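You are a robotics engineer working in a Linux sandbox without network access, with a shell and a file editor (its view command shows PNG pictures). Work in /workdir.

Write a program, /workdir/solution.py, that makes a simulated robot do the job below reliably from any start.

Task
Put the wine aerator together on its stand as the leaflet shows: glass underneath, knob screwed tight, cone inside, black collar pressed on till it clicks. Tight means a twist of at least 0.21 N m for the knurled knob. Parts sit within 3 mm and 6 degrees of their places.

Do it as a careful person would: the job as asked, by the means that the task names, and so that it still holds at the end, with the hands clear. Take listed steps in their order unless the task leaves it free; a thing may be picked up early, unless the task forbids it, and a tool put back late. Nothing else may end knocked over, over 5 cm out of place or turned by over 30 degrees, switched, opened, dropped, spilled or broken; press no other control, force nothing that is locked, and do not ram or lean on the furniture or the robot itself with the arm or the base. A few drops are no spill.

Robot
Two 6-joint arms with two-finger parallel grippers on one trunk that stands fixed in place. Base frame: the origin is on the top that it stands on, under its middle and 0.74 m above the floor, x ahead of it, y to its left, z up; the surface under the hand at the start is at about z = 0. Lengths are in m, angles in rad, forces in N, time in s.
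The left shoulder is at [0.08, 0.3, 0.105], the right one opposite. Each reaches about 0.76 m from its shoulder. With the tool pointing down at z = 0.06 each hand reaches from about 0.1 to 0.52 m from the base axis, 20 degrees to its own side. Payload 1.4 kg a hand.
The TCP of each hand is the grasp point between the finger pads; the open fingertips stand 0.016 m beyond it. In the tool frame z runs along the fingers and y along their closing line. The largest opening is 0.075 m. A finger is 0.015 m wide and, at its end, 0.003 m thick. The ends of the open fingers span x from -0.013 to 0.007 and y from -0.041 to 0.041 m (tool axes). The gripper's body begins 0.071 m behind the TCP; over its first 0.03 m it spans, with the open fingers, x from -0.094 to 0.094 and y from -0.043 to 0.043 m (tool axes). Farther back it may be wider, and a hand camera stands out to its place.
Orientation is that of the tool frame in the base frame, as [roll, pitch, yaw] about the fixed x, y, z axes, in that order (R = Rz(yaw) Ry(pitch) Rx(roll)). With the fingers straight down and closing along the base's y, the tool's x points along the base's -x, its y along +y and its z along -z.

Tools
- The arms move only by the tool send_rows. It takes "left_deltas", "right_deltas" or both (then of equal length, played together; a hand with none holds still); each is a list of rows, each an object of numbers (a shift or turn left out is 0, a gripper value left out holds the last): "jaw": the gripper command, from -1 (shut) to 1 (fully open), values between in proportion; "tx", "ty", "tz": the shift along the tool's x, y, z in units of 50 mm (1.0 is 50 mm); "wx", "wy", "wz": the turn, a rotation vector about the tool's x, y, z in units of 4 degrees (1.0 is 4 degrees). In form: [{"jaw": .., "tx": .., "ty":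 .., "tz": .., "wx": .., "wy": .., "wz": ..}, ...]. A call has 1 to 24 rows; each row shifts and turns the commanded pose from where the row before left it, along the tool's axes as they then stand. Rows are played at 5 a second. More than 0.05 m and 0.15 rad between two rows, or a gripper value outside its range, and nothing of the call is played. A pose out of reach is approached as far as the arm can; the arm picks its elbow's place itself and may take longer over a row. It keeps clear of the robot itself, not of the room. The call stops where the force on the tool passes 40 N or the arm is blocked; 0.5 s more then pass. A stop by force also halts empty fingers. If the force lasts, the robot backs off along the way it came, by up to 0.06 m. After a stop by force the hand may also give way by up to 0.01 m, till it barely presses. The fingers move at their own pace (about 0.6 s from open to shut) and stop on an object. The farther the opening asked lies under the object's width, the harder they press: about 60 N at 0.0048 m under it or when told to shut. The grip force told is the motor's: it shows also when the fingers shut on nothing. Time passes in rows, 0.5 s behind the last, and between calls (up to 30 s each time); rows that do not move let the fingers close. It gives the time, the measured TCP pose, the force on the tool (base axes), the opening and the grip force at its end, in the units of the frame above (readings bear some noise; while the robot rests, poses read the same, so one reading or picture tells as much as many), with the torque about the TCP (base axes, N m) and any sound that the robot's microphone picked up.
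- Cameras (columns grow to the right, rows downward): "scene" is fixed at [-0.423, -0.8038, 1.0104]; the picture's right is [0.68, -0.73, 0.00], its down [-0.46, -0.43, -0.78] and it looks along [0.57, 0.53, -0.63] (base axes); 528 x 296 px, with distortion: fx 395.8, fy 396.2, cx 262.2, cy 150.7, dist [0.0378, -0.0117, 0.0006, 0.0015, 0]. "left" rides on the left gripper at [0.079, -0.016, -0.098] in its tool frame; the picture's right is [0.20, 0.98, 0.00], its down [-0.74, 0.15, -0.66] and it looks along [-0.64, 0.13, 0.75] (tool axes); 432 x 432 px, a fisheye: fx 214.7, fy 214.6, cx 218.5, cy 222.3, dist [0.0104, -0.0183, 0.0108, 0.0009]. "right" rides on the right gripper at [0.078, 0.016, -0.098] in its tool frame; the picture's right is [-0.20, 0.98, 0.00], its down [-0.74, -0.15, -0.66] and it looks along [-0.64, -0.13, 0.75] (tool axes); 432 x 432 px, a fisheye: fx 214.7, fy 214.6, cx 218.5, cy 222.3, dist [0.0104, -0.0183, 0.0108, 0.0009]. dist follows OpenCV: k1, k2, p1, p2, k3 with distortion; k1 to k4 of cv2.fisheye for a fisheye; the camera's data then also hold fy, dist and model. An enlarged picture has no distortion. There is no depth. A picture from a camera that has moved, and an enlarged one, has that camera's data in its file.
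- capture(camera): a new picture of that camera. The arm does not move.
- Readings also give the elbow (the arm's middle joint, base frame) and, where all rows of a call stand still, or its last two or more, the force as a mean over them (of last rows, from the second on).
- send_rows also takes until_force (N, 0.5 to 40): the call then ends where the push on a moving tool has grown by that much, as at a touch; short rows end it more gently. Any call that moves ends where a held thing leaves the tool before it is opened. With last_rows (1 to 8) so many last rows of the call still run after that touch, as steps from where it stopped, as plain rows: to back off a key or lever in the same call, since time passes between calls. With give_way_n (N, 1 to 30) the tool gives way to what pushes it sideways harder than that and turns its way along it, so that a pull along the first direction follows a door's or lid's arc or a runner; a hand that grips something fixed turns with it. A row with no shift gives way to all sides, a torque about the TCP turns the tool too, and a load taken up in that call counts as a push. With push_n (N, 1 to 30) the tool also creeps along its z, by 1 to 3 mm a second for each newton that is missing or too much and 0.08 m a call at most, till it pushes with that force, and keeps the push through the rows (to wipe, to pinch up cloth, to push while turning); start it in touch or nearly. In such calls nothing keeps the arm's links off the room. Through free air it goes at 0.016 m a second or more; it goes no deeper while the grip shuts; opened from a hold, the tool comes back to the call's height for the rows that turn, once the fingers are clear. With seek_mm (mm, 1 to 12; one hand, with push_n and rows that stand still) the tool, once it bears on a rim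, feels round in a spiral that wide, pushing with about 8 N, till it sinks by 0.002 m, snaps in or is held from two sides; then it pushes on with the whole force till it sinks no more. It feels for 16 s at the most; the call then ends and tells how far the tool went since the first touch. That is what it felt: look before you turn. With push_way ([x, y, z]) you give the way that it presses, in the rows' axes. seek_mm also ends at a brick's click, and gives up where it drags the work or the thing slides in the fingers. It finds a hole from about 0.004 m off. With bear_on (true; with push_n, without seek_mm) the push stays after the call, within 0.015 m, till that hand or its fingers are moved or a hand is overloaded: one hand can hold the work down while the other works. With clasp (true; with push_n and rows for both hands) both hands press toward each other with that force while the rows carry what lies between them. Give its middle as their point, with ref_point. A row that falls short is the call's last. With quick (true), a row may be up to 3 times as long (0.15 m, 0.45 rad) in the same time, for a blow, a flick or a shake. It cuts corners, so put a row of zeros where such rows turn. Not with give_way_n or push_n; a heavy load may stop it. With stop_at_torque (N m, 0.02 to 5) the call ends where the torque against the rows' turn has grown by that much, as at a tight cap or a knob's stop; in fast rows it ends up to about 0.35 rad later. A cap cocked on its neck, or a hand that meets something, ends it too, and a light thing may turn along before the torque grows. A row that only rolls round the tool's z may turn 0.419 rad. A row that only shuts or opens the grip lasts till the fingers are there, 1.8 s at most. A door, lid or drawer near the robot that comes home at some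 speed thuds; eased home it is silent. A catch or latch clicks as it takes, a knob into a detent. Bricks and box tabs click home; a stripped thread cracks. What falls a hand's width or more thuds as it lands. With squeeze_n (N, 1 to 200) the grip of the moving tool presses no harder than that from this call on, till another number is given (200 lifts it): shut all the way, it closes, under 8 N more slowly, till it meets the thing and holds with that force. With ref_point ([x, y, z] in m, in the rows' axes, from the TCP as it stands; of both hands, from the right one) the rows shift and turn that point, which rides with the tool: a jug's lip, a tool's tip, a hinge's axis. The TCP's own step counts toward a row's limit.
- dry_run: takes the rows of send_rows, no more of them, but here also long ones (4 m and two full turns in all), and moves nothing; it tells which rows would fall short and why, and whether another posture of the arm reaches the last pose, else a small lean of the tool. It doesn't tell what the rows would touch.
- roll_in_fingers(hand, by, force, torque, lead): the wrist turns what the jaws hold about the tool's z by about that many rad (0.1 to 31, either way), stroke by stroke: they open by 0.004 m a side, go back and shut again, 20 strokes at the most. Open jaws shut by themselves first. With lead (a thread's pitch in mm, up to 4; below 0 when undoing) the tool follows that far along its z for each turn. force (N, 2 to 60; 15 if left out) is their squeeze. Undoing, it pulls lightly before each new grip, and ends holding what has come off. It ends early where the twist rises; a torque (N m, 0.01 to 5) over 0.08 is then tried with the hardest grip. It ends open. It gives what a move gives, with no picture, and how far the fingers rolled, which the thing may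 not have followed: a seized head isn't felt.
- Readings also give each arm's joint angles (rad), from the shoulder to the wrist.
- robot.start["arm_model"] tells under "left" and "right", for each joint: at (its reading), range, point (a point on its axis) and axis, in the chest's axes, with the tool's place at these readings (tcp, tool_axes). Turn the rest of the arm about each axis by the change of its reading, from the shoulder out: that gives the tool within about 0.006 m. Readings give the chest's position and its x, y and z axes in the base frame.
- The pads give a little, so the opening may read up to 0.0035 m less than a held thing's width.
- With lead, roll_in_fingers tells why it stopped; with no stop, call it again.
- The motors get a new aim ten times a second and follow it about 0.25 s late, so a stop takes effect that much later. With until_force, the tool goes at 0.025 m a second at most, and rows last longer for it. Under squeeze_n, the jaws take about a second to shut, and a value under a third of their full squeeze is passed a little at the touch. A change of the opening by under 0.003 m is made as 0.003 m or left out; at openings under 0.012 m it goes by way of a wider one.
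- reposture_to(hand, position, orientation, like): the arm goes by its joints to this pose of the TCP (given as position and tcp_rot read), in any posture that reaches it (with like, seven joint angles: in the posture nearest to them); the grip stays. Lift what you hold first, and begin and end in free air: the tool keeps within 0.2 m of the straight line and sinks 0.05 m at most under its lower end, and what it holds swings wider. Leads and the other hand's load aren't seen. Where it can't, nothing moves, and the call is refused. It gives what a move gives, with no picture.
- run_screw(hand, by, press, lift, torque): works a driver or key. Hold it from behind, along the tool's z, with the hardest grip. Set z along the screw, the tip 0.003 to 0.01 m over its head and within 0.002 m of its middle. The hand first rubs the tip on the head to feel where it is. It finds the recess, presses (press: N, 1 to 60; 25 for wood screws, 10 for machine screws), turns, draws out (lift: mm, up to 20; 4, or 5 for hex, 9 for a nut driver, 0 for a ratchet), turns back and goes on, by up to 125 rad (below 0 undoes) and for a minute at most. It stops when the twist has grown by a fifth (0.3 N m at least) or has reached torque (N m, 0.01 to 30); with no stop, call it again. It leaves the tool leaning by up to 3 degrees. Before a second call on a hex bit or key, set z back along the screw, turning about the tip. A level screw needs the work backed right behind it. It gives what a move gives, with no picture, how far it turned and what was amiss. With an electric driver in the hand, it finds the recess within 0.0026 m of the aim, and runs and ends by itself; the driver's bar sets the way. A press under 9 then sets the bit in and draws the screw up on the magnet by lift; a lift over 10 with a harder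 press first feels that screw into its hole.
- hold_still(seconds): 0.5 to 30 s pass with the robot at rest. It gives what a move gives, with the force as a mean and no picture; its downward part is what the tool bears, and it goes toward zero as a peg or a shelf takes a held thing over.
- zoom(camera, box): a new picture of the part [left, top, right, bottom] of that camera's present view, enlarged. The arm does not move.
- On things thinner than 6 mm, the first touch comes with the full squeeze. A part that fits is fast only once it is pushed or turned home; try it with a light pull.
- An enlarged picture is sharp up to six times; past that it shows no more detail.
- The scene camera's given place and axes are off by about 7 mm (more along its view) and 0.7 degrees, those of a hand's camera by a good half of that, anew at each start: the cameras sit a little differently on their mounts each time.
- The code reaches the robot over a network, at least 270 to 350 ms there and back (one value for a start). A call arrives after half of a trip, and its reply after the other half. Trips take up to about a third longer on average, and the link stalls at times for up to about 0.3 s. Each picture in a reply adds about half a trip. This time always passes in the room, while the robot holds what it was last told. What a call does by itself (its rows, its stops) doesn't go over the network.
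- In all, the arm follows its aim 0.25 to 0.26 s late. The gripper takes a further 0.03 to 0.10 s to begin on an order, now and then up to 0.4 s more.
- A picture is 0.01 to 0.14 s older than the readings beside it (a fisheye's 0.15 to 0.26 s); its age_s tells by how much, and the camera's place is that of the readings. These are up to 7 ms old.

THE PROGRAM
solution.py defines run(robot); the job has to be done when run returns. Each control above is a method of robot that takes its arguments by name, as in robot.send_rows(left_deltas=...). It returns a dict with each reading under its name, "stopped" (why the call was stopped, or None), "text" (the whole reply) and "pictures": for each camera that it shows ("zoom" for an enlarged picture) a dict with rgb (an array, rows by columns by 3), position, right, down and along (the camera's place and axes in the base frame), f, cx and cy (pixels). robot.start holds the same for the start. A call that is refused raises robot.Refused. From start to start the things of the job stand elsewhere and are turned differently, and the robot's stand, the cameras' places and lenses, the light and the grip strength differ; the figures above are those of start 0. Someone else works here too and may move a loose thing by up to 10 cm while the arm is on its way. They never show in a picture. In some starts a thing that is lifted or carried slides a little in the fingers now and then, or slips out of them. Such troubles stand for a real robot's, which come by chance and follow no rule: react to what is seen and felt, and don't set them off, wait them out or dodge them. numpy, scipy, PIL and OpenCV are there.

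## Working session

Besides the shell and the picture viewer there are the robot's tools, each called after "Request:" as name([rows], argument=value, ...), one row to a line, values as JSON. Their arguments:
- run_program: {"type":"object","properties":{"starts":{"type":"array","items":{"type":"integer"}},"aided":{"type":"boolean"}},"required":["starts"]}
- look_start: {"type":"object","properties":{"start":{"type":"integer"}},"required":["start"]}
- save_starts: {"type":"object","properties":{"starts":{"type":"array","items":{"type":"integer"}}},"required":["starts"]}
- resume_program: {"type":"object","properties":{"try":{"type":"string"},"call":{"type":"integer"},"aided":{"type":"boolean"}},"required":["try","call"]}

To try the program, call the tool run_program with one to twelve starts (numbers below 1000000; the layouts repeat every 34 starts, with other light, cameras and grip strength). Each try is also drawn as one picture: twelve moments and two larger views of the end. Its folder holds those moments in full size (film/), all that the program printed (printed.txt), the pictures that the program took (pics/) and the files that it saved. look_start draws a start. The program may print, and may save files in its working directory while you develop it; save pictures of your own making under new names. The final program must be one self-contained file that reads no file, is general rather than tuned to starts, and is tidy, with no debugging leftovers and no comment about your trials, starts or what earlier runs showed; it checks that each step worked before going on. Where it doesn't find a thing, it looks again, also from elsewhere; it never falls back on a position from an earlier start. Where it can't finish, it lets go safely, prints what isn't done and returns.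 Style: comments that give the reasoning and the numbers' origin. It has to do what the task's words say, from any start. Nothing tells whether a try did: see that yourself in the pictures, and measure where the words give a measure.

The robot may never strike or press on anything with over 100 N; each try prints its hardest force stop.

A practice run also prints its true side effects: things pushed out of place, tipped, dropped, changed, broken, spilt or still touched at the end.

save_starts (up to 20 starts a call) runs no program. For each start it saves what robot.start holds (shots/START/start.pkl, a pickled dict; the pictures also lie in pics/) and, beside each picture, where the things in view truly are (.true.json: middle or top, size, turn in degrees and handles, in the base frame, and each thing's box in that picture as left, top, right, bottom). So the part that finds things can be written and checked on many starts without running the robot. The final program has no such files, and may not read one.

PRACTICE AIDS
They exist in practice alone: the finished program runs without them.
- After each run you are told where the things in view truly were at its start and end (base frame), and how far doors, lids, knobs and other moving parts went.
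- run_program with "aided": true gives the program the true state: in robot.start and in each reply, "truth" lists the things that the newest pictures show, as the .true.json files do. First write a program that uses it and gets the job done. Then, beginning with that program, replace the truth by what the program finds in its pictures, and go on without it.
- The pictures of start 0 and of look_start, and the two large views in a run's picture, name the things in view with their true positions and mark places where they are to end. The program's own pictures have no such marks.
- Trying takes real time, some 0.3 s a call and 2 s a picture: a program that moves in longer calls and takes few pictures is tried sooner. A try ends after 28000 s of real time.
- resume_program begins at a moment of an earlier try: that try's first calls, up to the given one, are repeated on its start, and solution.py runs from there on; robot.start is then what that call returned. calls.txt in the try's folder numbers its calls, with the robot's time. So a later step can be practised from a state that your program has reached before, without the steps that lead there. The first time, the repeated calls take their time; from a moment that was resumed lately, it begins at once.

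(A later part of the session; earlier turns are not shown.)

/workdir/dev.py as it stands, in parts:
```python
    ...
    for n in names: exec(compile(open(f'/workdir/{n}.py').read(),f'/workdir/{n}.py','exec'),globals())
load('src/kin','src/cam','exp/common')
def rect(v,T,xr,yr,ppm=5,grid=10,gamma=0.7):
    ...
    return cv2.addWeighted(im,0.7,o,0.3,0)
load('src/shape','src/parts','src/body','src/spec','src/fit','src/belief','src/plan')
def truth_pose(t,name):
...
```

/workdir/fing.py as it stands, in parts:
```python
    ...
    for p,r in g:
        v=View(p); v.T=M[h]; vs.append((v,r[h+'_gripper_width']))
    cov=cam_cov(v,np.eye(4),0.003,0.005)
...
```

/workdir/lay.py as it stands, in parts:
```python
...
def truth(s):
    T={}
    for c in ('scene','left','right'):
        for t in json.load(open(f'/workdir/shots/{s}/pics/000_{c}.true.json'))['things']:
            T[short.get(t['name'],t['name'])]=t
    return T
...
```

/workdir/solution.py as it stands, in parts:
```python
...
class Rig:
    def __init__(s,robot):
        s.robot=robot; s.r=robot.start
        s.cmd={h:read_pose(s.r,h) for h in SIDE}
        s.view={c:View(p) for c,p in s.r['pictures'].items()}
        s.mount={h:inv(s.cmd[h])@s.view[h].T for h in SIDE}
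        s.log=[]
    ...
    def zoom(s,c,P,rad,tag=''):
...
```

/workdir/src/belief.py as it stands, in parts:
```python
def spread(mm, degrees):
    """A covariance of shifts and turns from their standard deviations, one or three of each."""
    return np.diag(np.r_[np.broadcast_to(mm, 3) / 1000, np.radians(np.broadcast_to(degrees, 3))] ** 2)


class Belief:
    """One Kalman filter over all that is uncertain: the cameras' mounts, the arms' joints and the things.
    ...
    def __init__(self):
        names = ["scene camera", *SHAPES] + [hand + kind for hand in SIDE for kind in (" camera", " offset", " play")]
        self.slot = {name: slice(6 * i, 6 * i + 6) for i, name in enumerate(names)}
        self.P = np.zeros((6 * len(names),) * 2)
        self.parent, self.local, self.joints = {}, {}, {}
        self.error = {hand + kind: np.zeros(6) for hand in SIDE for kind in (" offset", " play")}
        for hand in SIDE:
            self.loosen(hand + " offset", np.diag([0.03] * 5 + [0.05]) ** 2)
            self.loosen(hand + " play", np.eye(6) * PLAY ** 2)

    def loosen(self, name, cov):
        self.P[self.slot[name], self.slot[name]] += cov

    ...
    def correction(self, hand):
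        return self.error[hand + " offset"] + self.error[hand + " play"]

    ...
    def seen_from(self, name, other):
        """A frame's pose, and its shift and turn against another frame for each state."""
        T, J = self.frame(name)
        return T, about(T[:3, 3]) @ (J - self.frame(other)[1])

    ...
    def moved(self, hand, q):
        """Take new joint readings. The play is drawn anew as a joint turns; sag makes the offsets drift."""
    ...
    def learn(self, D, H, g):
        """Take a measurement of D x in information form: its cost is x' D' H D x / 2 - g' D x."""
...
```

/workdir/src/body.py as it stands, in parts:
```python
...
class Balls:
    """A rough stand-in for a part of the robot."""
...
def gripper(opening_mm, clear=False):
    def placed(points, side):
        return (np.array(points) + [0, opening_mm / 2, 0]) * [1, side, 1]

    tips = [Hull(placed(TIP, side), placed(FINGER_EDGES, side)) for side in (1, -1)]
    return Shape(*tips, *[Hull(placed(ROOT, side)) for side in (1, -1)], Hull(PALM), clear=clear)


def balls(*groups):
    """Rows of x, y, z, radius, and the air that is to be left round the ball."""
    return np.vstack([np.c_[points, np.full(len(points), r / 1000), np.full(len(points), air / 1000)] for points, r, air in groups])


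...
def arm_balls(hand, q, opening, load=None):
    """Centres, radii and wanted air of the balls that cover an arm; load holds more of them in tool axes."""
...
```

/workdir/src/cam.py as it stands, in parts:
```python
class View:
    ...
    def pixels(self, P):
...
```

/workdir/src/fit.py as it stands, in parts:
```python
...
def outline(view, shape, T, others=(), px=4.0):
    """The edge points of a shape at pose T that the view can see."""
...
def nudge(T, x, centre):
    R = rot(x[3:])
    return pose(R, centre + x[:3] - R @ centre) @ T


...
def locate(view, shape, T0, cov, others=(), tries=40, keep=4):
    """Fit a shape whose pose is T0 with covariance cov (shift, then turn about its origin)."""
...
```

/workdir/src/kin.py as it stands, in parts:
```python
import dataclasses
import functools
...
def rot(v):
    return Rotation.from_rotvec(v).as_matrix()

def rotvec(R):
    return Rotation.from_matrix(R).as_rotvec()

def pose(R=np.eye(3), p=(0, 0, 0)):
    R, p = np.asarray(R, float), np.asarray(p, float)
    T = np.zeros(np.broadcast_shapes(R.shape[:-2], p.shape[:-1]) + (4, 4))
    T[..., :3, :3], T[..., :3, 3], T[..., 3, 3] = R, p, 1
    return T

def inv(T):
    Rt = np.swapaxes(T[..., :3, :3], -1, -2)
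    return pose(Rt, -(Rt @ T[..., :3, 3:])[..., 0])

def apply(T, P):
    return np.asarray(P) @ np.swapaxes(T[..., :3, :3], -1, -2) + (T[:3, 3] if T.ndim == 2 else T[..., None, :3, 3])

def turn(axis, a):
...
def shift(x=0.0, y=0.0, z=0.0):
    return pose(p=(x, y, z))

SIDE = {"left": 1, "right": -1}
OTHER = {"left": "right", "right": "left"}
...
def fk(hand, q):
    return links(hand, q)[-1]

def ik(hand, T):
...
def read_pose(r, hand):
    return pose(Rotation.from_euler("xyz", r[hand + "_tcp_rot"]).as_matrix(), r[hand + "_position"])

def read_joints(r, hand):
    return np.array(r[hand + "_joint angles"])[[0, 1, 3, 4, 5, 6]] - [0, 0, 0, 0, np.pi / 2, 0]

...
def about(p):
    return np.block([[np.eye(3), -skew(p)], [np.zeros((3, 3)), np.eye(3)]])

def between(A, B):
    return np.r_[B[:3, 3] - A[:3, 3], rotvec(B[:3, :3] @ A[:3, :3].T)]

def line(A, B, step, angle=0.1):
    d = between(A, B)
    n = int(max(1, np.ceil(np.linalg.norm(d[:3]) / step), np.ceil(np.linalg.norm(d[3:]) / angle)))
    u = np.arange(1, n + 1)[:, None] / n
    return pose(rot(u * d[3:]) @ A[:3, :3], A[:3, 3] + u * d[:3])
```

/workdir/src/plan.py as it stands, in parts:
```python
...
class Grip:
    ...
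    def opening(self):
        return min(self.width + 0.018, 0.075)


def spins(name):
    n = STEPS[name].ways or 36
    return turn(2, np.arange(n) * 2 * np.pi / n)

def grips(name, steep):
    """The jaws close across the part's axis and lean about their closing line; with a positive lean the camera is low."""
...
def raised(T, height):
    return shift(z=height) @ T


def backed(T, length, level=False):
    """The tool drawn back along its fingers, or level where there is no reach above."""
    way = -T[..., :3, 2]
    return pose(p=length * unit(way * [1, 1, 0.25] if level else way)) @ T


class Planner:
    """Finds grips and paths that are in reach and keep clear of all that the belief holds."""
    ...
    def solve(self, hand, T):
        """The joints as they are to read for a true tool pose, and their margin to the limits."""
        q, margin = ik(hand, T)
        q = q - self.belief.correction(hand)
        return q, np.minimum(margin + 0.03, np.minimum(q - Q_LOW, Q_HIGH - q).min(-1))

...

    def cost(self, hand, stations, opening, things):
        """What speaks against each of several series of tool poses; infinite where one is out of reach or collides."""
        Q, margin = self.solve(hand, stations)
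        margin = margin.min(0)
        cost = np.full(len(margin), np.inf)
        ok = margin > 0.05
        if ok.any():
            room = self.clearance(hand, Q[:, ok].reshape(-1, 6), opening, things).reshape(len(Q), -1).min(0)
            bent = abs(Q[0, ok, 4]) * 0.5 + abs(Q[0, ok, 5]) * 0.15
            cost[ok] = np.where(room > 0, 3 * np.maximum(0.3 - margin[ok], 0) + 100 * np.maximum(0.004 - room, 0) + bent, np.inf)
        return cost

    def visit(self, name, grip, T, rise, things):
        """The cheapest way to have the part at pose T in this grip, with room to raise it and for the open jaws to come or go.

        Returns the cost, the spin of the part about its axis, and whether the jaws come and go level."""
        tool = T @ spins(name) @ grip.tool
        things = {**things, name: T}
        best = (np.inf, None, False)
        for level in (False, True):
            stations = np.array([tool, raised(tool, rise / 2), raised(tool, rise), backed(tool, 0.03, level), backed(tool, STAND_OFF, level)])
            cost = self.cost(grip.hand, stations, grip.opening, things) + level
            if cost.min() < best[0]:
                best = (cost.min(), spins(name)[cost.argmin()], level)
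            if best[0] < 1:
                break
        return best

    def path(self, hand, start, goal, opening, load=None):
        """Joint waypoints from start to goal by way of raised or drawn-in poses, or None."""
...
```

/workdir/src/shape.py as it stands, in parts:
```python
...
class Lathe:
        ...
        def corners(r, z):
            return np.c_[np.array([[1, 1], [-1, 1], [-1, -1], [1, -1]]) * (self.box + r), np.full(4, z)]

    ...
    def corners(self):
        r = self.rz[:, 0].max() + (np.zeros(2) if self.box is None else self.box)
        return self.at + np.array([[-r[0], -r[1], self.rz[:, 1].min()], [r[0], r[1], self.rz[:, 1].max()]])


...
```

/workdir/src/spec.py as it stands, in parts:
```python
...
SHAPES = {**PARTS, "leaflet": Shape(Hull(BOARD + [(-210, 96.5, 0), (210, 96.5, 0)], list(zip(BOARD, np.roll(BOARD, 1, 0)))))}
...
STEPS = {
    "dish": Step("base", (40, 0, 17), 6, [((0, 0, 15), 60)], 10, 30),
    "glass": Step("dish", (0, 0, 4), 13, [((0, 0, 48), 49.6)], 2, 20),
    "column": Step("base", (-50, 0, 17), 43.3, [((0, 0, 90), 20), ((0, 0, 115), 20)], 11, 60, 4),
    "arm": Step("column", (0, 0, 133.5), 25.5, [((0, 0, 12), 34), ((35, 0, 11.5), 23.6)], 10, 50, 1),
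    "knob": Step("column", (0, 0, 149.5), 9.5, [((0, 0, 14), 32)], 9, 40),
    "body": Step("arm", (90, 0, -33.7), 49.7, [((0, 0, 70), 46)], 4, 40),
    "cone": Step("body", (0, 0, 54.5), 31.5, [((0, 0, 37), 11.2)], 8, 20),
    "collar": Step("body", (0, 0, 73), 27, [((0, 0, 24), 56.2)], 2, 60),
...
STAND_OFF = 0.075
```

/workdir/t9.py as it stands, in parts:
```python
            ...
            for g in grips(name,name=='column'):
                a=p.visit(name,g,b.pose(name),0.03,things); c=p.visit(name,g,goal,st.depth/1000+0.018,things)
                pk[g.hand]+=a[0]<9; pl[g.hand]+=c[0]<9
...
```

View /workdir/tmp/a.png

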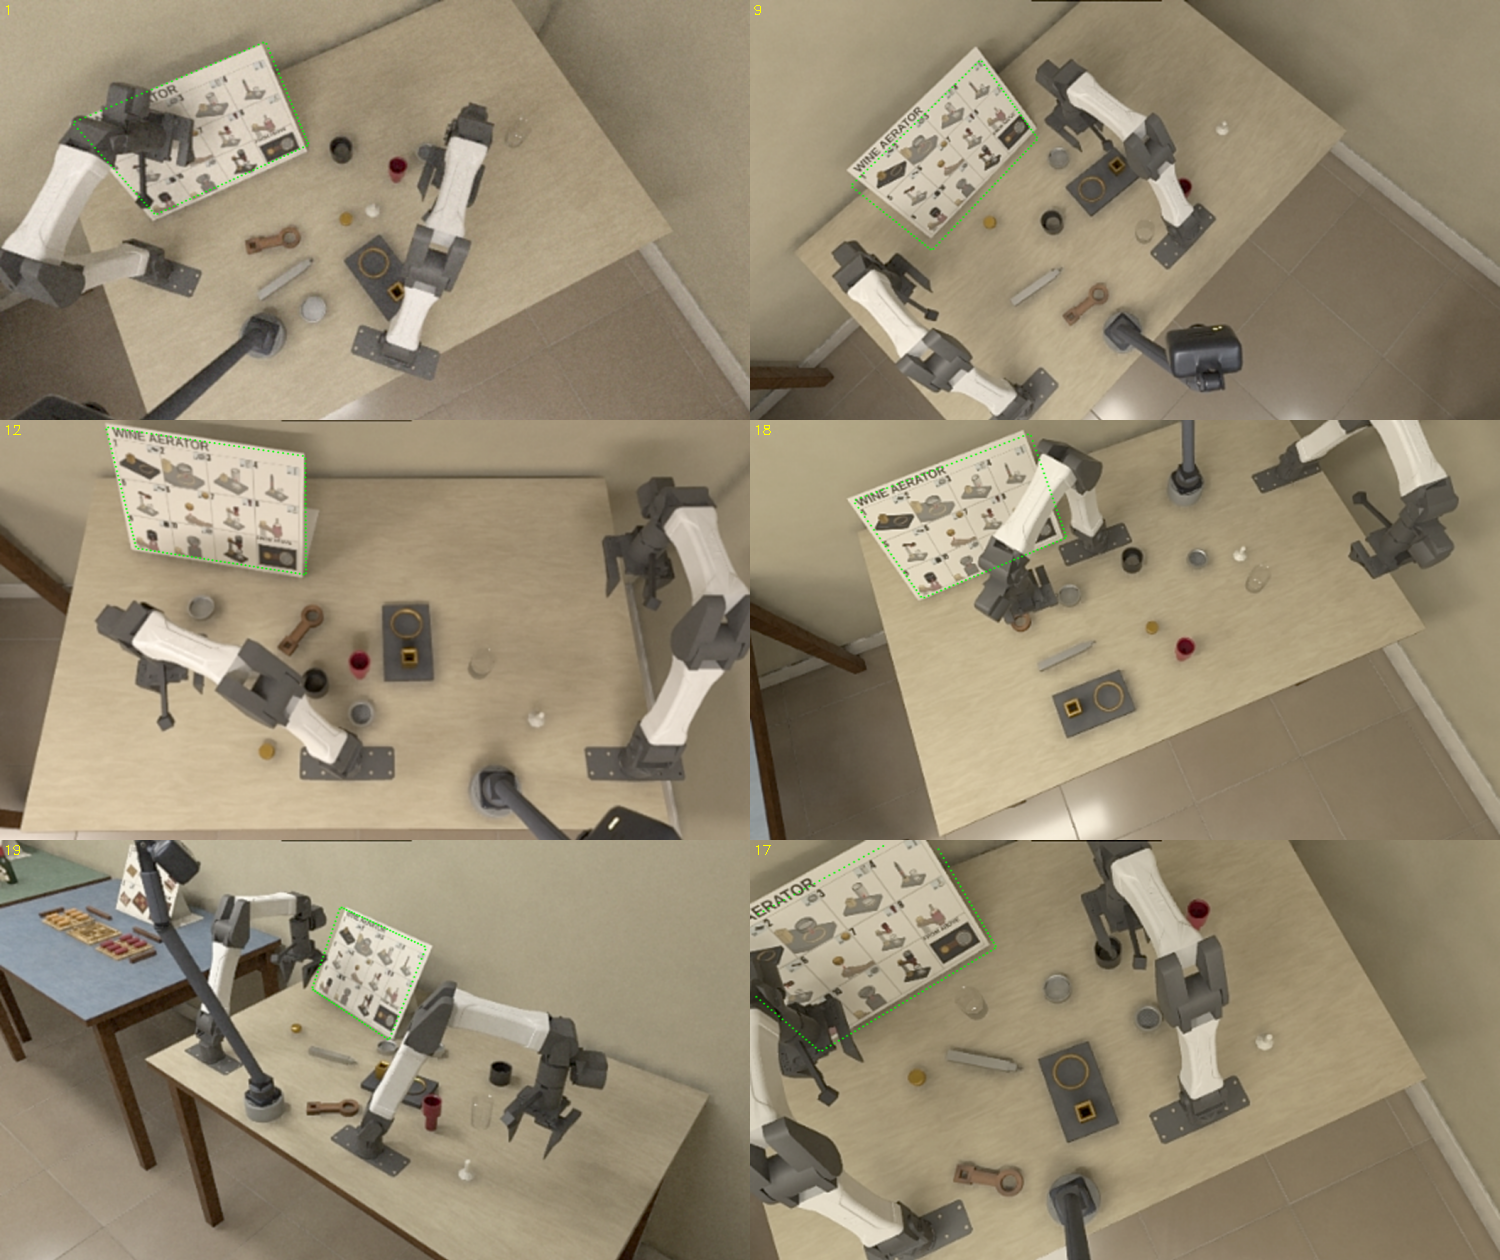

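```bash
cd /workdir && cat > src/rig.py <<'E'

class Trouble(Exception):
    """A step did not go as planned; the job takes stock and goes on from what it then sees."""


class Rig:
    """The robot's arms and cameras, tied to the belief."""

    def __init__(self, robot):
        self.robot, self.belief, self.opening = robot, Belief(), {}
        self.planner = Planner(self.belief, self.opening)
        self.read(robot.start)
        self.aim = {hand: read_pose(robot.start, hand) for hand in SIDE}
        self.lens = {camera: View(picture) for camera, picture in robot.start["pictures"].items()}
        T = self.lens["scene"].T
        self.belief.put("scene camera", None, T, spread(np.array([7, 7, 14]), 0.7))
        for hand in SIDE:
            self.belief.put(hand + " camera", hand, MOUNT[hand], spread(3.5, 0.35))

    def read(self, reply):
        self.reply = reply
        for hand in SIDE:
            q, finer = read_joints(reply, hand), ik(hand, read_pose(reply, hand))[0]
            self.belief.moved(hand, finer if abs(finer - q).max() < 0.02 else q)
            self.opening[hand] = reply[hand + "_gripper_width"]

    def held(self, hand):
        return next((name for name in PARTS if self.belief.parent.get(name) == hand), None)

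    # ---- moving

    def send(self, hand, rows, **options):
        for i in range(0, len(rows), 24):
            self.read(self.robot.send_rows(**{hand + "_deltas": rows[i:i + 24]}, **options))
            if self.reply["stopped"]:
                self.aim[hand] = read_pose(self.reply, hand)
                raise Trouble(f"the {hand} arm stopped: {self.reply['stopped']}")

    def play(self, hand, Q):
        """Command these joint readings one after the other, as rows of at most 0.035 m and 0.12 rad."""
        rows = []
        for goal in fk(hand, Q):
            for T in line(self.aim[hand], goal, 0.035, 0.12):
                D = inv(self.aim[hand]) @ T
                steps = np.r_[D[:3, 3] / 0.05, rotvec(D[:3, :3]) / np.radians(4)]
                rows.append(dict(zip(("tx", "ty", "tz", "wx", "wy", "wz"), steps.tolist())))
                self.aim[hand] = T
        self.send(hand, rows)

    def jaws(self, hand, opening, squeeze=200):
        self.send(hand, [{"jaw": float(np.clip(opening / 0.0375 - 1, -1, 1))}], squeeze_n=squeeze)

    def shaken(self, hand, Q, swing=0.9):
        """Joint waypoints with a tremble that lifts the joints' friction, dying away at the last one."""
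        reach = np.linalg.norm(fk(hand, Q[-1])[:2, 3] - [0.06, 0.3 * SIDE[hand]])
        band = np.array([0.005, 0.003 + 0.03 * reach, -0.010, 0.009, 0.0085, 0.007])
        size = np.r_[np.full(len(Q) - 1, swing), np.linspace(1.4, 0.4, 9), 0]
        Q = np.vstack([Q, np.tile(Q[-1], (9, 1))])
        return Q + (size * (-1) ** np.arange(len(Q)))[:, None] * band

    def anchor(self, hand):
        """At rest in free air the tool hangs where its command puts it, so the reading tells the command's sag."""
        now = read_pose(self.reply, hand)
        d = between(self.aim[hand], now)
        self.aim[hand] = nudge(self.aim[hand], d * (0.6 if np.linalg.norm(d[:3]) < 0.0012 else 0.9), self.aim[hand][:3, 3])

    def ease(self, hand, T, step=0.008, free=True, bias=0):
        """Go straight to a true tool pose, to about half a millimetre."""
        q, margin = self.planner.solve(hand, T)
        if margin < 0:
            raise Trouble(f"a pose is out of the {hand} arm's reach")
        self.play(hand, self.shaken(hand, ik(hand, line(self.aim[hand], fk(hand, q + bias), step, 0.05))[0]))
        if free:
            self.anchor(hand)

    def travel(self, hand, q):
        """Go round everything to these joint readings."""
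        name = self.held(hand)
        load = None if name is None else balls((apply(self.belief.local[name], SHAPES[name].skin), 3, 4))
        way = self.planner.path(hand, self.belief.joints[hand], q, self.opening[hand], load)
        if way is None:
            raise Trouble(f"the {hand} arm finds no free path")
        Q = []
        for a, b in zip(way, way[1:]):
            tips = fk(hand, np.linspace(a, b, 9))[:, :3, 3]
            n = int(max(np.linalg.norm(np.diff(tips, axis=0), axis=1).sum() / 0.022, abs(b - a).max() / 0.07)) + 2
            u = np.linspace(0, 1, n + 1)[1:, None]
            Q += [*(a + (b - a) * (u - 0.6 * np.sin(2 * np.pi * u) / (2 * np.pi))), b]
        self.play(hand, np.vstack([Q, self.shaken(hand, q[None])]))
        self.anchor(hand)

    # ---- looking

    def blank(self, camera):
        """The camera's view as it is believed to stand, without a new picture."""
        view = copy.copy(self.lens[camera])
        view.T = self.belief.pose(camera + " camera")
        view.camera = camera
        return view

    def picture(self, camera, P=None):
        """A new picture, enlarged so that it just holds the points P if they are given."""
        view = self.blank(camera)
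        if P is None:
            picture = self.robot.capture(camera=camera)["pictures"][camera]
        else:
            picture = self.robot.zoom(camera=camera, box=view.box(P))["pictures"]["zoom"]
        new = View(picture)
        new.T, new.camera = view.T, camera
        return new

    def screens(self, camera, name):
        """What may hide a thing from a camera: shape, pose and slack."""
        b = self.belief
        found = [(SHAPES[other], b.pose(other), -0.0003) for other in SHAPES if other in b.local and other != name]
        rough = [MAST_BALLS[:, :4], *(foot[:, :4] for foot in FOOT_BALLS.values())]
        for hand in SIDE:
            found.append((gripper(round(self.opening[hand] * 1000)), b.pose(hand), 0.0006 if hand == camera else 0.002))
            if hand != camera:
                centres, radii, _ = arm_balls(hand, b.joints[hand] + b.correction(hand), self.opening[hand])
                rough.append(np.c_[centres, radii][radii > 0.015])
        rough = np.vstack(rough)
        return found + [(Balls(rough[:, :3], rough[:, 3]), np.eye(4), 0.0)]

    def measure(self, view, name, shape=None):
        """Fit a thing in a picture and, if the fit is good and agrees with the belief, learn from it."""
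        frame = view.camera + " camera"
        view.T = self.belief.pose(frame)
        T0, D = self.belief.seen_from(name, frame)
        screens = self.screens(view.camera, name) if shape is None else ()
        shape = shape or SHAPES[name]
        E = outline(view, shape, T0, screens)
        if len(E) < 25:
            return None
        floor = fit_floor(view, apply(T0, E[:, :3]), T0[:3, 3])
        cov = D @ self.belief.P @ D.T + floor + spread(0.3, 0.3)
        T, H, quality = locate(view, shape, T0, cov, screens)
        x, info = between(T0, T), np.linalg.inv(cov)
        self.note(view, name, T0, T, quality, x @ info @ x, len(E))
        if quality < GOOD_FIT or x @ info @ x > 30:
            return False
        soften = np.linalg.inv(np.eye(6) + H @ floor)
        self.belief.learn(D, soften @ H, soften @ (H + info) @ x)
        return True

    def note(self, *a):
        pass

    def look(self, camera, names, P=None):
        """Measure things in one picture of the points P, or of the first thing as a whole."""
        view = self.blank(camera)
        T = self.belief.pose(names[0])
        if P is None:
            E = outline(view, SHAPES[names[0]], T, self.screens(camera, names[0]), 2.0 if camera in SIDE else 0.7)
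            if len(E) < 12:
                return dict.fromkeys(names)
            P = apply(T, E[:, :3])
        doubt = self.belief.doubt(names[0], camera + " camera")[:3, :3]
        margin = 0.005 + 2.5 * np.sqrt(np.trace(doubt) / 2)
        view = self.picture(camera, (P[:, None] + margin * np.vstack([np.eye(3), -np.eye(3)])).reshape(-1, 3))
        return {name: self.measure(view, name) for name in names}

    def find_fingers(self, hand):
        """The open fingers in a hand's picture tell how its camera sits on the mount."""
        shape = gripper(round(self.opening[hand] * 1000), True)
        view = self.blank(hand)
        self.measure(view, hand, shape)
E
cat >> src/cam.py <<'E'

    def box(self, P):
        """The pixel box to enlarge so as to see the points P. A fisheye's enlargement spans the box's straightened corners."""
        C = (P - self.T[:3, 3]) @ self.T[:3, :3]
        flat = np.clip(C[:, :2] / np.maximum(C[:, 2:], 0.01), -1.4, 1.4)
        middle = (flat.min(0) + flat.max(0)) / 2
        half = self.size / self.f * max((np.ptp(flat, axis=0) * self.f / self.size).max(), 1 / 6) / 2
        t, o = np.linspace(-1, 1, 9), np.ones(9)
        left, top, right, bottom = (self.pixels(np.c_[middle + half * np.c_[x, y], o]) for x, y in ((-o, t), (t, -o), (o, t), (t, o)))
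        low = np.clip([left[:, 0].max(), top[:, 1].max()], 0, self.size - 24)
        high = np.clip([right[:, 0].min(), bottom[:, 1].min()], low + 24, self.size)
        return [*low.tolist(), *high.tolist()]
E
cat >> src/fit.py <<'E'


def fit_floor(view, P, origin):
    """The error that a fit keeps however many edge points it has, from the model's dimensions and the edges' blur."""
    middle = P.mean(0)
    ray = middle - view.T[:3, 3]
    far, size = np.linalg.norm(ray), np.sqrt(((P - middle) ** 2).sum(1).mean())
    side = 0.00012 + 0.25 * far / view.f[0]
    cov = np.diag([side ** 2] * 3 + [(0.7 * side / size) ** 2] * 3)
    cov[:3, :3] += np.outer(ray, ray) * (0.5 * side / size) ** 2
    A = about(origin - middle)
    return A @ cov @ A.T
E
cat >> src/spec.py <<'E'
GOOD_FIT = 0.15
MOUNT = {"left": pose(rot([-0.5997, -0.488, 1.3037]), [0.0786, -0.0163, -0.0973]),
         "right": pose(rot([-0.515, -0.6325, 1.6898]), [0.0787, 0.0163, -0.0985])}
E
sed -i 's/^import dataclasses/import copy\nimport dataclasses/' src/kin.py
cat > src/job.py <<'E'

def seat_of(name):
    return shift(*np.array(STEPS[name].seat) / 1000)


def ring(T, radius, low, high):
    return apply(T, [(x * radius, y * radius, z) for x, y in ((1, 0), (-1, 0), (0, 1), (0, -1)) for z in (low, high)])


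class Job(Rig):

    def rest_pose(self, hand):
        return np.array([0.0, -0.15, 1.25, 1.2, 0, 0])

    def make_room(self, hand):
        other = OTHER[hand]
        if abs(self.belief.joints[other] - self.rest_pose(other)).max() > 0.1:
            self.travel(other, self.rest_pose(other))

    def pick(self, name, grip, spin, level, rise):
        hand, b = grip.hand, self.belief

        def tool():
            return b.pose(name) @ spin @ grip.tool

        self.jaws(hand, grip.opening)
        self.travel(hand, self.planner.solve(hand, backed(tool(), STAND_OFF, level))[0])
        b.loosen(name, play_of(name, np.array([2, 2, 0]), np.array([0, 0, 2])))
        if not self.look(hand, [name])[name]:
            raise Trouble(f"the {name} is not where it was")
        self.ease(hand, backed(tool(), 0.04, level))
        self.look(hand, [name])
        self.ease(hand, tool())
        for _ in range(3):
            if self.look(hand, [name])[name] is False:
                self.ease(hand, backed(b.pose(hand), STAND_OFF, level))
                raise Trouble(f"the {name} is not between the fingers")
            if np.linalg.norm(between(b.pose(hand), tool())[:3]) < 0.0013:
                break
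            self.ease(hand, tool())
        self.jaws(hand, 0, STEPS[name].squeeze)
        if not -0.005 < self.opening[hand] - grip.width < 0.003:
            raise Trouble(f"the fingers shut to {self.opening[hand]:.4f} m on the {name}")
        b.put(name, hand, inv(grip.tool), play_of(name, 1.3, 2.0))
        self.ease(hand, raised(b.pose(hand), rise))
        if self.look(hand, [name])[name] is False:
            raise Trouble(f"the {name} is not in the hand")

    def line_up(self, name, hand, goal, height):
        """Bring the held part to hang that high over its seat, by what the hand's camera sees of both."""
        b, step = self.belief, STEPS[name]
        for _ in range(4):
            self.ease(hand, goal(height) @ inv(b.local[name]))
            radius = min(SHAPES[name].high[1] + 0.008, 0.04)
            seen = self.look(hand, [step.on, name], ring(goal(step.depth / 1000), radius, -0.02, 0.03))
            off = between(b.pose(name), goal(height))
            self.say("line up", name, seen, (off[:3] * 1000).round(1), np.degrees(off[3:]).round(1))
            if np.linalg.norm(off[:2]) < 0.0008 and np.linalg.norm(off[3:]) < 0.015:
                return

    def bring(self, name, grip, spin):
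        hand, b, step = grip.hand, self.belief, STEPS[name]
        depth = step.depth / 1000

        def goal(height):
            return b.pose(step.on) @ seat_of(name) @ shift(z=height) @ spin

        self.travel(hand, self.planner.solve(hand, goal(depth + HOVER) @ inv(b.local[name]))[0])
        b.loosen("base", spread(np.array([1, 1, 0]), np.array([0, 0, 0.7])))
        b.loosen(name, play_of(name, 1, 1.5))
        for thing in dict.fromkeys(("base", step.on, name)):
            if self.look(hand, [thing])[thing] is False:
                raise Trouble(f"the {thing} is not where it was")
        self.look("scene", [step.on, name])
        self.line_up(name, hand, goal, depth + 0.004)
        return goal

    def insert(self, name, grip, goal):
        hand, b, step = grip.hand, self.belief, STEPS[name]
        depth = step.depth / 1000
        heights = [depth - 0.004, *np.arange(depth - 0.016, 0.004, -0.014), -0.003]
        for height in heights:
            self.ease(hand, goal(height) @ inv(b.local[name]), 0.002, free=False)
            off = between(goal(height), b.pose(name))
            self.say("down", name, round(height * 1000, 1), (off[:3] * 1000).round(1), np.degrees(off[3:]).round(1))
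            if off[2] > 0.0025 and height > 0:
                break
        b.loosen(name, play_of(name, 0.5, 1))
        self.look(hand, [name, step.on])
        off = between(goal(0), b.pose(name))
        self.say("end", name, (off[:3] * 1000).round(1), np.degrees(off[3:]).round(1))
        return off[2]

    def let_go(self, name, grip, level):
        hand, b, step = grip.hand, self.belief, STEPS[name]
        self.ease(hand, b.pose(hand), free=False)
        self.jaws(hand, grip.parting)
        b.put(name, step.on, seat_of(name), play_of(name, np.array([0.7, 0.7, 2]), np.array([1, 1, 2.5])))
        self.ease(hand, backed(b.pose(hand), STAND_OFF, level))
        seen = self.look(hand, [name, step.on])
        off = between(seat_of(name), b.local[name])
        self.say("left", name, seen, (off[:3] * 1000).round(1), np.degrees(off[3:]).round(1))

    def choose(self, name):
        b, p, step = self.belief, self.planner, STEPS[name]
        here, there, things = b.pose(name), b.pose(step.on) @ seat_of(name), p.things([name])
        plans = []
        for grip in grips(name, here[2, 2] < 0.7):
            take = p.visit(name, grip, here, 0.03, things, grip.opening)
            if np.isfinite(take[0]):
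                give = p.visit(name, grip, there, step.depth / 1000 + HOVER, things, grip.parting)
                plans.append((grip.cost + take[0] + give[0], grip, take[1:], give[1:]))
        return min(plans, key=lambda plan: plan[0], default=(np.inf, None, None, None))

    def say(self, *a):
        pass
E
cat >> src/spec.py <<'E'
HOVER = 0.018


def play_of(name, mm, degrees):
    """A covariance for a part's pose; a round part's turn about its axis means nothing and is left alone."""
    return spread(mm, degrees * np.array([1, 1, name not in STEPS or STEPS[name].ways > 0]))
E
python - <<'E'
s=open('/workdir/src/plan.py').read()
s=s.replace('''        return min(self.width + 0.018, 0.075)
''','''        return min(self.width + 0.018, 0.075)

    @property
    def parting(self):
        return min(self.width + (0.012 if self.width > 0.015 else 0.008), 0.075)
''')
s=s.replace("def visit(self, name, grip, T, rise, things):","def visit(self, name, grip, T, rise, things, opening):").replace("stations, grip.opening, things","stations, opening, things")
open('/workdir/src/plan.py','w').write(s)
s=open('/workdir/src/spec.py').read()
s=s.replace("[((0, 0, 37), 11.2)], 8, 20","[((0, 0, 39), 11.2)], 9, 20")
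open('/workdir/src/spec.py','w').write(s)
s=open('/workdir/t9.py').read()
s=s.replace("0.03,things)","0.03,things,g.opening)").replace("0.018,things)","0.018,things,g.parting)")
open('/workdir/t9.py','w').write(s)
s=open('/workdir/dev.py').read()
s=s.replace("'src/plan')","'src/plan','src/rig','src/job')").replace("load('src/kin','src/cam','exp/common')","load('src/kin','src/cam','exp/util')")
open('/workdir/dev.py','w').write(s)
E
cat > exp/util.py <<'E'
np.set_printoptions(precision=4,suppress=True,linewidth=170)
def err(A,B):
    return np.r_[1000*(B[:3,3]-A[:3,3]),np.degrees(rotvec(B[:3,:3]@A[:3,:3].T))].round(1)
SHORT={'slate base':'base','drip dish':'dish','small tasting glass':'glass','square column':'column','wooden arm':'arm','knurled knob':'knob','aerator body':'body','spreader cone':'cone','pouring collar':'collar','sediment sieve':'sieve','wine aerator leaflet':'leaflet'}
def tru(r): return {SHORT.get(t['name'],t['name']):t for t in r.get('truth') or []}
def truth_pose(t,name):
    s=SHAPES[name]; R=turn(2,np.radians(t['yaw']))
    if name=='column' and t['tilt']>45: R=R@turn(1,-np.pi/2)
    return pose(p=t['centre'])@R@pose(p=-s.middle)
E
cat > exp/harness.py <<'E'
import pickle,time,traceback,os
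class Spy:
    """counts calls, keeps the last truth"""
    def __init__(s,robot): s.robot=robot; s.start=robot.start; s.Refused=robot.Refused; s.n=0; s.truth=tru(robot.start); s.clock=robot.start['clock']
    def __getattr__(s,k):
        f=getattr(s.robot,k)
        def g(**a):
            s.n+=1; r=f(**a); s.truth.update(tru(r)); s.clock=r.get('clock',s.clock); s.last=r
            if k=='send_rows':
                extra=[l for l in r['text'].split('\n') if not l.startswith(('left_','right_','clock','chest'))]
                if extra: print('   TEXT',s.n,' | '.join(extra)[:400])
            return r
        return g
def dev(base):
  class Dev(base):
    fits=[]
    def say(s,*a): print('%3d %4.0fs cpu%4.0f'%(s.robot.n,s.robot.clock,time.process_time()),*a,flush=True)
    def note(s,view,name,T0,T,q,m,n):
        t=s.robot.truth.get(name); e=''
        if t: e=(1000*(apply(T,SHAPES[name].middle)-t['centre'])).round(0)
        print('      fit%d %s %s q=%.2f m=%.1f n=%d move'%(len(s.fits),view.camera,name,q,m,n),err(T0,T),'vs truth',e)
        im=cv2.imencode('.png',view.rgb)[1]
        s.fits.append(dict(im=im,view={k:getattr(view,k) for k in ('T','f','c','model','dist','size','camera')},name=name,T0=T0,T=T,q=q,m=m,call=s.robot.n,truth=dict(s.robot.truth),
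            things={k:s.belief.pose(k) for k in SHAPES if k in s.belief.local},parent=dict(s.belief.parent),hands={h:(s.belief.pose(h),s.opening[h],s.belief.joints[h]+s.belief.correction(h)) for h in SIDE}))
    def dump(s): pickle.dump(s.fits,open('fits.pkl','wb'))
    def checkpoint(s,tag,**extra):
        d=dict(belief=s.belief.__dict__,aim=s.aim,lens={k:{a:getattr(v,a) for a in ('rgb','T','f','c','model','dist','size')} for k,v in s.lens.items()},extra=extra,
               more={k:v for k,v in s.__dict__.items() if k in ('rest','room','done')})
        pickle.dump(d,open('ck_%s.pkl'%tag,'wb')); s.say('CHECKPOINT',tag)
  return Dev
def restore(cls,robot,path):
    d=pickle.load(open(path,'rb')); s=cls.__new__(cls); s.robot=robot; s.belief=Belief(); s.belief.__dict__.update(d['belief']); s.opening={}
    s.planner=Planner(s.belief,s.opening); s.aim=d['aim']; s.lens={}; s.__dict__.update(d['more'])
    for k,a in d['lens'].items(): s.lens[k]=View.__new__(View); s.lens[k].__dict__.update(a)
    s.read(robot.start); return s,d['extra']
def from_truth(j):
    for n,t in j.robot.truth.items():
        j.belief.put(n,None,truth_pose(t,n),play_of(n,np.array([8,8,.3]),np.array([.2,.2,3])) if n!='column' else spread(np.array([.3,8,8]),np.array([3,.2,.2])))
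E
cat > exp/e8.py <<'E'
def run(robot):
    j=dev(Job)(Spy(robot))
    try:
        from_truth(j)
        for h in SIDE: j.find_fingers(h)
        for n in ('base','column','body'): j.look('scene',[n])
        for name in ('dish','glass','column','arm','knob'):
            cost,grip,take,give=j.choose(name); j.say(name,cost,grip.hand,grip.tool[:3,2],take[1],give[1])
            j.make_room(grip.hand)
            j.pick(name,grip,*take,0.03); j.say('picked',j.opening,err(inv(grip.tool),j.belief.local[name]))
            goal=j.bring(name,grip,give[0])
            if name=='knob': j.checkpoint('knob',grip=grip.__dict__,give=give); break
            j.insert(name,grip,goal)
            j.let_go(name,grip,give[1]); j.checkpoint(name); j.dump()
    except Exception: traceback.print_exc()
    j.dump()
E
cat > mk.sh <<'E'
#!/bin/bash
# usage: mk.sh [exp files...]  -> solution.py (core + dev files)
cat src/{kin,cam,shape,parts,body,spec,fit,belief,plan,rig,job}.py "$@" > solution.py
E
./mk.sh exp/util.py exp/harness.py exp/e8.py; python -c "import solution" && python t9.py | cut -c70-120 | head -8
```

```text
r+36 0.4 | r+36 0.4 | r+44 0.5 1s
 | r+44 1.1 | [50>02]   | [00>01]   1s
 r+36 0.4 | [02>45]   | r+44 0.4 1s
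l+44 0.4 | r+36 0.4 | r+44 0.9 1s
 l+36 0.5 | l+36 0.5 | r+44 0.5 1s
r+36 0.4 | r+36 0.4 | l+44 0.4 1s
 r+44 0.5 | r+44 0.5 | r+44 0.6 1s
| l+36 0.3 | r+36 0.7 | r+44 0.4 1s
```

Request:
run_program(starts=[14,28], aided=true)

```text
start 14: the program ran to its end; ended at 79 s after 36 calls; force stops 0; side effects: none; picture: runs/015_start14/film.png
truly, at the start (base frame, m): slate base middle [0.324, -0.088, 0.03], turned -173.0 degrees; drip dish middle [0.43, 0.216, 0.009], turned -43.0 degrees; small tasting glass middle [0.236, -0.294, 0.037], turned -103.0 degrees; square column middle [0.185, 0.012, 0.01], turned 99.0 degrees; wooden arm middle [0.358, 0.084, 0.008], turned -61.0 degrees; aerator body middle [0.351, -0.38, 0.043], turned -6.0 degrees; spreader cone middle [0.39, -0.252, 0.023], turned 62.0 degrees; sediment sieve middle [0.13, -0.13, 0.012], turned 56.0 degrees; knurled knob middle [0.35, 0.277, 0.011], turned -70.0 degrees; pouring collar middle [0.212, -0.465, 0.022], turned -46.0 degrees; wine aerator leaflet middle [0.623, 0.102, 0.133], turned -88.0 degrees
truly, at the end (base frame, m): slate base middle [0.324, -0.088, 0.03], turned -173.0 degrees; drip dish middle [0.284, -0.093, 0.029], turned -93.0 degrees; small tasting glass middle [0.236, -0.294, 0.037], turned -103.0 degrees; square column middle [0.185, 0.012, 0.01], turned 99.0 degrees; wooden arm middle [0.358, 0.084, 0.008], turned -61.0 degrees; aerator body middle [0.351, -0.38, 0.043], turned -6.0 degrees; spreader cone middle [0.39, -0.252, 0.023], turned 62.0 degrees; sediment sieve middle [0.13, -0.13, 0.012], turned 56.0 degrees; knurled knob middle [0.35, 0.277, 0.011], turned -70.0 degrees; pouring collar middle [0.212, -0.465, 0.022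], turned -46.0 degrees; wine aerator leaflet middle [0.623, 0.102, 0.133], turned -88.0 degrees
h [ 1. -2.  1.]
      fit15 left dish q=0.37 m=0.2 n=728 move [ 0.1 -0.1 -0.3 -0.  -0.   0. ] vs truth [ 1. -3. -3.]
 25   54s cpu   6 line up dish {'base': True, 'dish': True} [-0.9  0.1 -2.5] [0.2 0.5 0.1]
   TEXT 26 left joints allow a turn about the tool's z of: [2.094, -2.094]
      fit16 left base q=0.52 m=0.6 n=653 move [-0.3 -0.   0.2 -0.   0.1 -0.1] vs truth [ 1. -3.  0.]
      fit17 left dish q=0.36 m=0.2 n=753 move [ 0.  -0.1 -0.2 -0.   0.  -0. ] vs truth [ 1. -3. -2.]
 27   58s cpu   7 line up dish {'base': True, 'dish': True} [1.  0.  0.6] [0.1 0.1 0.1]
   TEXT 28 left joints allow a turn about the tool's z of: [2.094, -2.094]
      fit18 left base q=0.52 m=2.3 n=666 move [ 0.8  0.2  0.4 -0.   0.1  0. ] vs truth [ 2. -3.  0.]
      fit19 left dish q=0.35 m=0.1 n=736 move [ 0.  -0.1 -0.2 -0.  -0.  -0. ] vs truth [ 1. -4. -2.]
 29   62s cpu   7 line up dish {'base': True, 'dish': True} [-0.3  2.4 -1.3] [ 0.3  0.1 -0. ]
   TEXT 30 left joints allow a turn about the tool's z of: [2.094, -2.094]
      fit20 left base q=0.53 m=0.8 n=704 move [ 0.2  0.4 -0.3  0.   0.1  0. ] vs truth [ 1. -3. -0.]
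      fit21 left dish q=0.37 m=0.0 n=745 move [-0.  -0.  -0.1 -0.  -0.  -0. ] vs truth [ 1. -4. -3.]
 31   66s cpu   8 line up dish {'base': True, 'dish': True} [ 1.3 -0.9  2.6] [-0.2 -0.2  0.1]
   TEXT 32 left joints allow a turn about the tool's z of: [2.094, -2.094]
 32   70s cpu   8 down dish 2.0 [ 0.5 -0.2  1.4] [-0.1 -0.1 -0.2]
   TEXT 33 left joints allow a turn about the tool's z of: [1.92, -2.094]
 33   73s cpu   8 down dish -3.0 [ 0.5 -0.2  3.9] [-0.1 -0.1 -0.2]
      fit22 left dish q=0.35 m=0.3 n=947 move [ 0.  -0.   0.3  0.   0.2 -0. ] vs truth [ 1. -4. -3.]
      fit23 left base q=0.48 m=0.1 n=722 move [-0.   0.1 -0.2  0.  -0.   0.1] vs truth [ 1. -3. -0.]
 34   73s cpu   8 end dish [ 0.5 -0.2  1.3] [-0.1  0.1 -0.2]
   TEXT 35 left joints allow a turn about the tool's z of: [1.92, -2.094]
   TEXT 36 left joints allow a turn about the tool's z of: [1.92, -2.094]
Traceback (most recent call last):
  File "solution.py", line 1159, in run
    j.let_go(name,grip,give[1]); j.checkpoint(name); j.dump()
    ~~~~~~~~^^^^^^^^^^^^^^^^^^^
  File "solution.py", line 1081, in let_go
    self.ease(hand, backed(b.pose(hand), STAND_OFF, level))
    ~~~~~~~~~^^^^^^^^^^^^^^^^^^^^^^^^^^^^^^^^^^^^^^^^^^^^^^
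  File "solution.py", line 886, in ease
    raise Trouble(f"a pose is out of the {hand} arm's reach")
<run_path>.Trouble: a pose is out of the left arm's reach

start 28: the program ran to its end; ended at 128 s after 55 calls; force stops 0; side effects: aer glass is still touched; picture: runs/015_start28/film.png
truly, at the start (base frame, m): slate base middle [0.362, 0.028, 0.03], turned -68.0 degrees; drip dish middle [0.19, 0.147, 0.009], turned -47.0 degrees; small tasting glass middle [0.18, -0.438, 0.037], turned 60.0 degrees; square column middle [0.314, 0.246, 0.01], turned 71.0 degrees; wooden arm middle [0.421, 0.303, 0.008], turned 72.0 degrees; aerator body middle [0.393, -0.257, 0.043], turned 165.0 degrees; spreader cone middle [0.489, -0.156, 0.023], turned 64.0 degrees; sediment sieve middle [0.205, -0.312, 0.012], turned -83.0 degrees; knurled knob middle [0.176, -0.039, 0.011], turned 99.0 degrees; pouring collar middle [0.249, -0.217, 0.022], turned -96.0 degrees; wine aerator leaflet middle [0.622, 0.249, 0.133], turned -93.0 degrees
truly, at the end (base frame, m): slate base middle [0.362, 0.028, 0.03], turned -68.0 degrees; drip dish middle [0.377, -0.009, 0.029], turned -47.0 degrees; small tasting glass middle [0.357, -0.015, 0.085], turned -178.0 degrees; square column middle [0.314, 0.246, 0.01], turned 71.0 degrees; wooden arm middle [0.421, 0.303, 0.008], turned 72.0 degrees; aerator body middle [0.393, -0.257, 0.043], turned 165.0 degrees; spreader cone middle [0.489, -0.156, 0.023], turned 64.0 degrees; sediment sieve middle [0.205, -0.312, 0.012], turned -83.0 degrees; knurled knob middle [0.176, -0.039, 0.011], turned 99.0 degrees; pouring collar middle [0.249, -0.217, 0.022], turned -96.0 degrees; wine aerator leaflet middle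 [0.622, 0.249, 0.133], turned -93.0 degrees
n=965 move [ 0.4  0.  -0.5 -0.   0.2 -0.2] vs truth [-4.  2. -0.]
 33   73s cpu   8 left dish {'dish': True, 'base': True} [0.1 0.  0.2] [-0.   0.1 -0. ]
 33   73s cpu   8 CHECKPOINT dish
 33   73s cpu   8 glass 0.645636365615901 right [ 0.4695  0.     -0.8829] False False
   TEXT 34 left joints allow a turn about the tool's z of: [2.094, -2.094]
   TEXT 35 left joints allow a turn about the tool's z of: [2.094, -2.094]
   TEXT 36 right joints allow a turn about the tool's z of: [2.094, -2.094]
   TEXT 37 right joints allow a turn about the tool's z of: [1.222, -2.793]
   TEXT 38 right joints allow a turn about the tool's z of: [1.222, -2.793]
      fit23 right glass q=0.27 m=1.4 n=228 move [-9.4 -2.6 -0.9 -0.2  2.8  1.4] vs truth [-8. -2. -1.]
   TEXT 40 right joints allow a turn about the tool's z of: [1.396, -0.349]
      fit24 right glass q=0.22 m=1.4 n=436 move [ 0.7  1.1 -0.1  0.1  0.3 -0.7] vs truth [ 2.  0. -0.]
   TEXT 42 right joints allow a turn about the tool's z of: [1.396, -0.349]
      fit25 right glass q=0.24 m=4.7 n=464 move [ 0.7  1.6  0.6 -0.2  0.4 -0.5] vs truth [5. 0. 1.]
   TEXT 44 right joints allow a turn about the tool's z of: [1.396, -0.349]
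      fit26 right glass q=0.24 m=1.1 n=488 move [-0.1  0.1  0.4 -0.2  0.2  0.2] vs truth [ 7. -2.  0.]
   TEXT 46 right joints allow a turn about the tool's z of: [1.396, -0.349]
      fit27 right glass q=0.26 m=1.1 n=486 move [-0.4  0.   0.2 -0.2  0.1  0.1] vs truth [ 7. -2.  0.]
   TEXT 48 right joints allow a turn about the tool's z of: [1.396, -0.349]
   TEXT 49 right joints allow a turn about the tool's z of: [1.396, -0.524]
      fit28 right glass q=0.30 m=0.3 n=388 move [-0.5 -0.3 -0.2 -0.7 -0.1  0. ] vs truth [ 8. -2.  1.]
 50  113s cpu  10 picked {'left': 0.0726, 'right': 0.0494} [-0.  -0.5  0.2 -0.  -0.7  0. ]
   TEXT 51 right joints allow a turn about the tool's z of: [2.094, -2.269]
   TEXT 52 right joints allow a turn about the tool's z of: [2.094, -2.094]
   TEXT 53 right joints allow a turn about the tool's z of: [2.094, -2.094]
      fit29 right base q=0.17 m=2.8 n=460 move [10.3  0.1  4.5  0.6 -0.5 -0.4] vs truth [6. 1. 4.]
      fit30 right dish q=0.07 m=20.1 n=876 move [ 1.1  0.1  3.6  0.1 -0.8  0.2] vs truth [-0.  4.  0.]
Traceback (most recent call last):
  File "solution.py", line 1156, in run
    goal=j.bring(name,grip,give[0])
  File "solution.py", line 1055, in bring
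    raise Trouble(f"the {thing} is not where it was")
<run_path>.Trouble: the dish is not where it was
```

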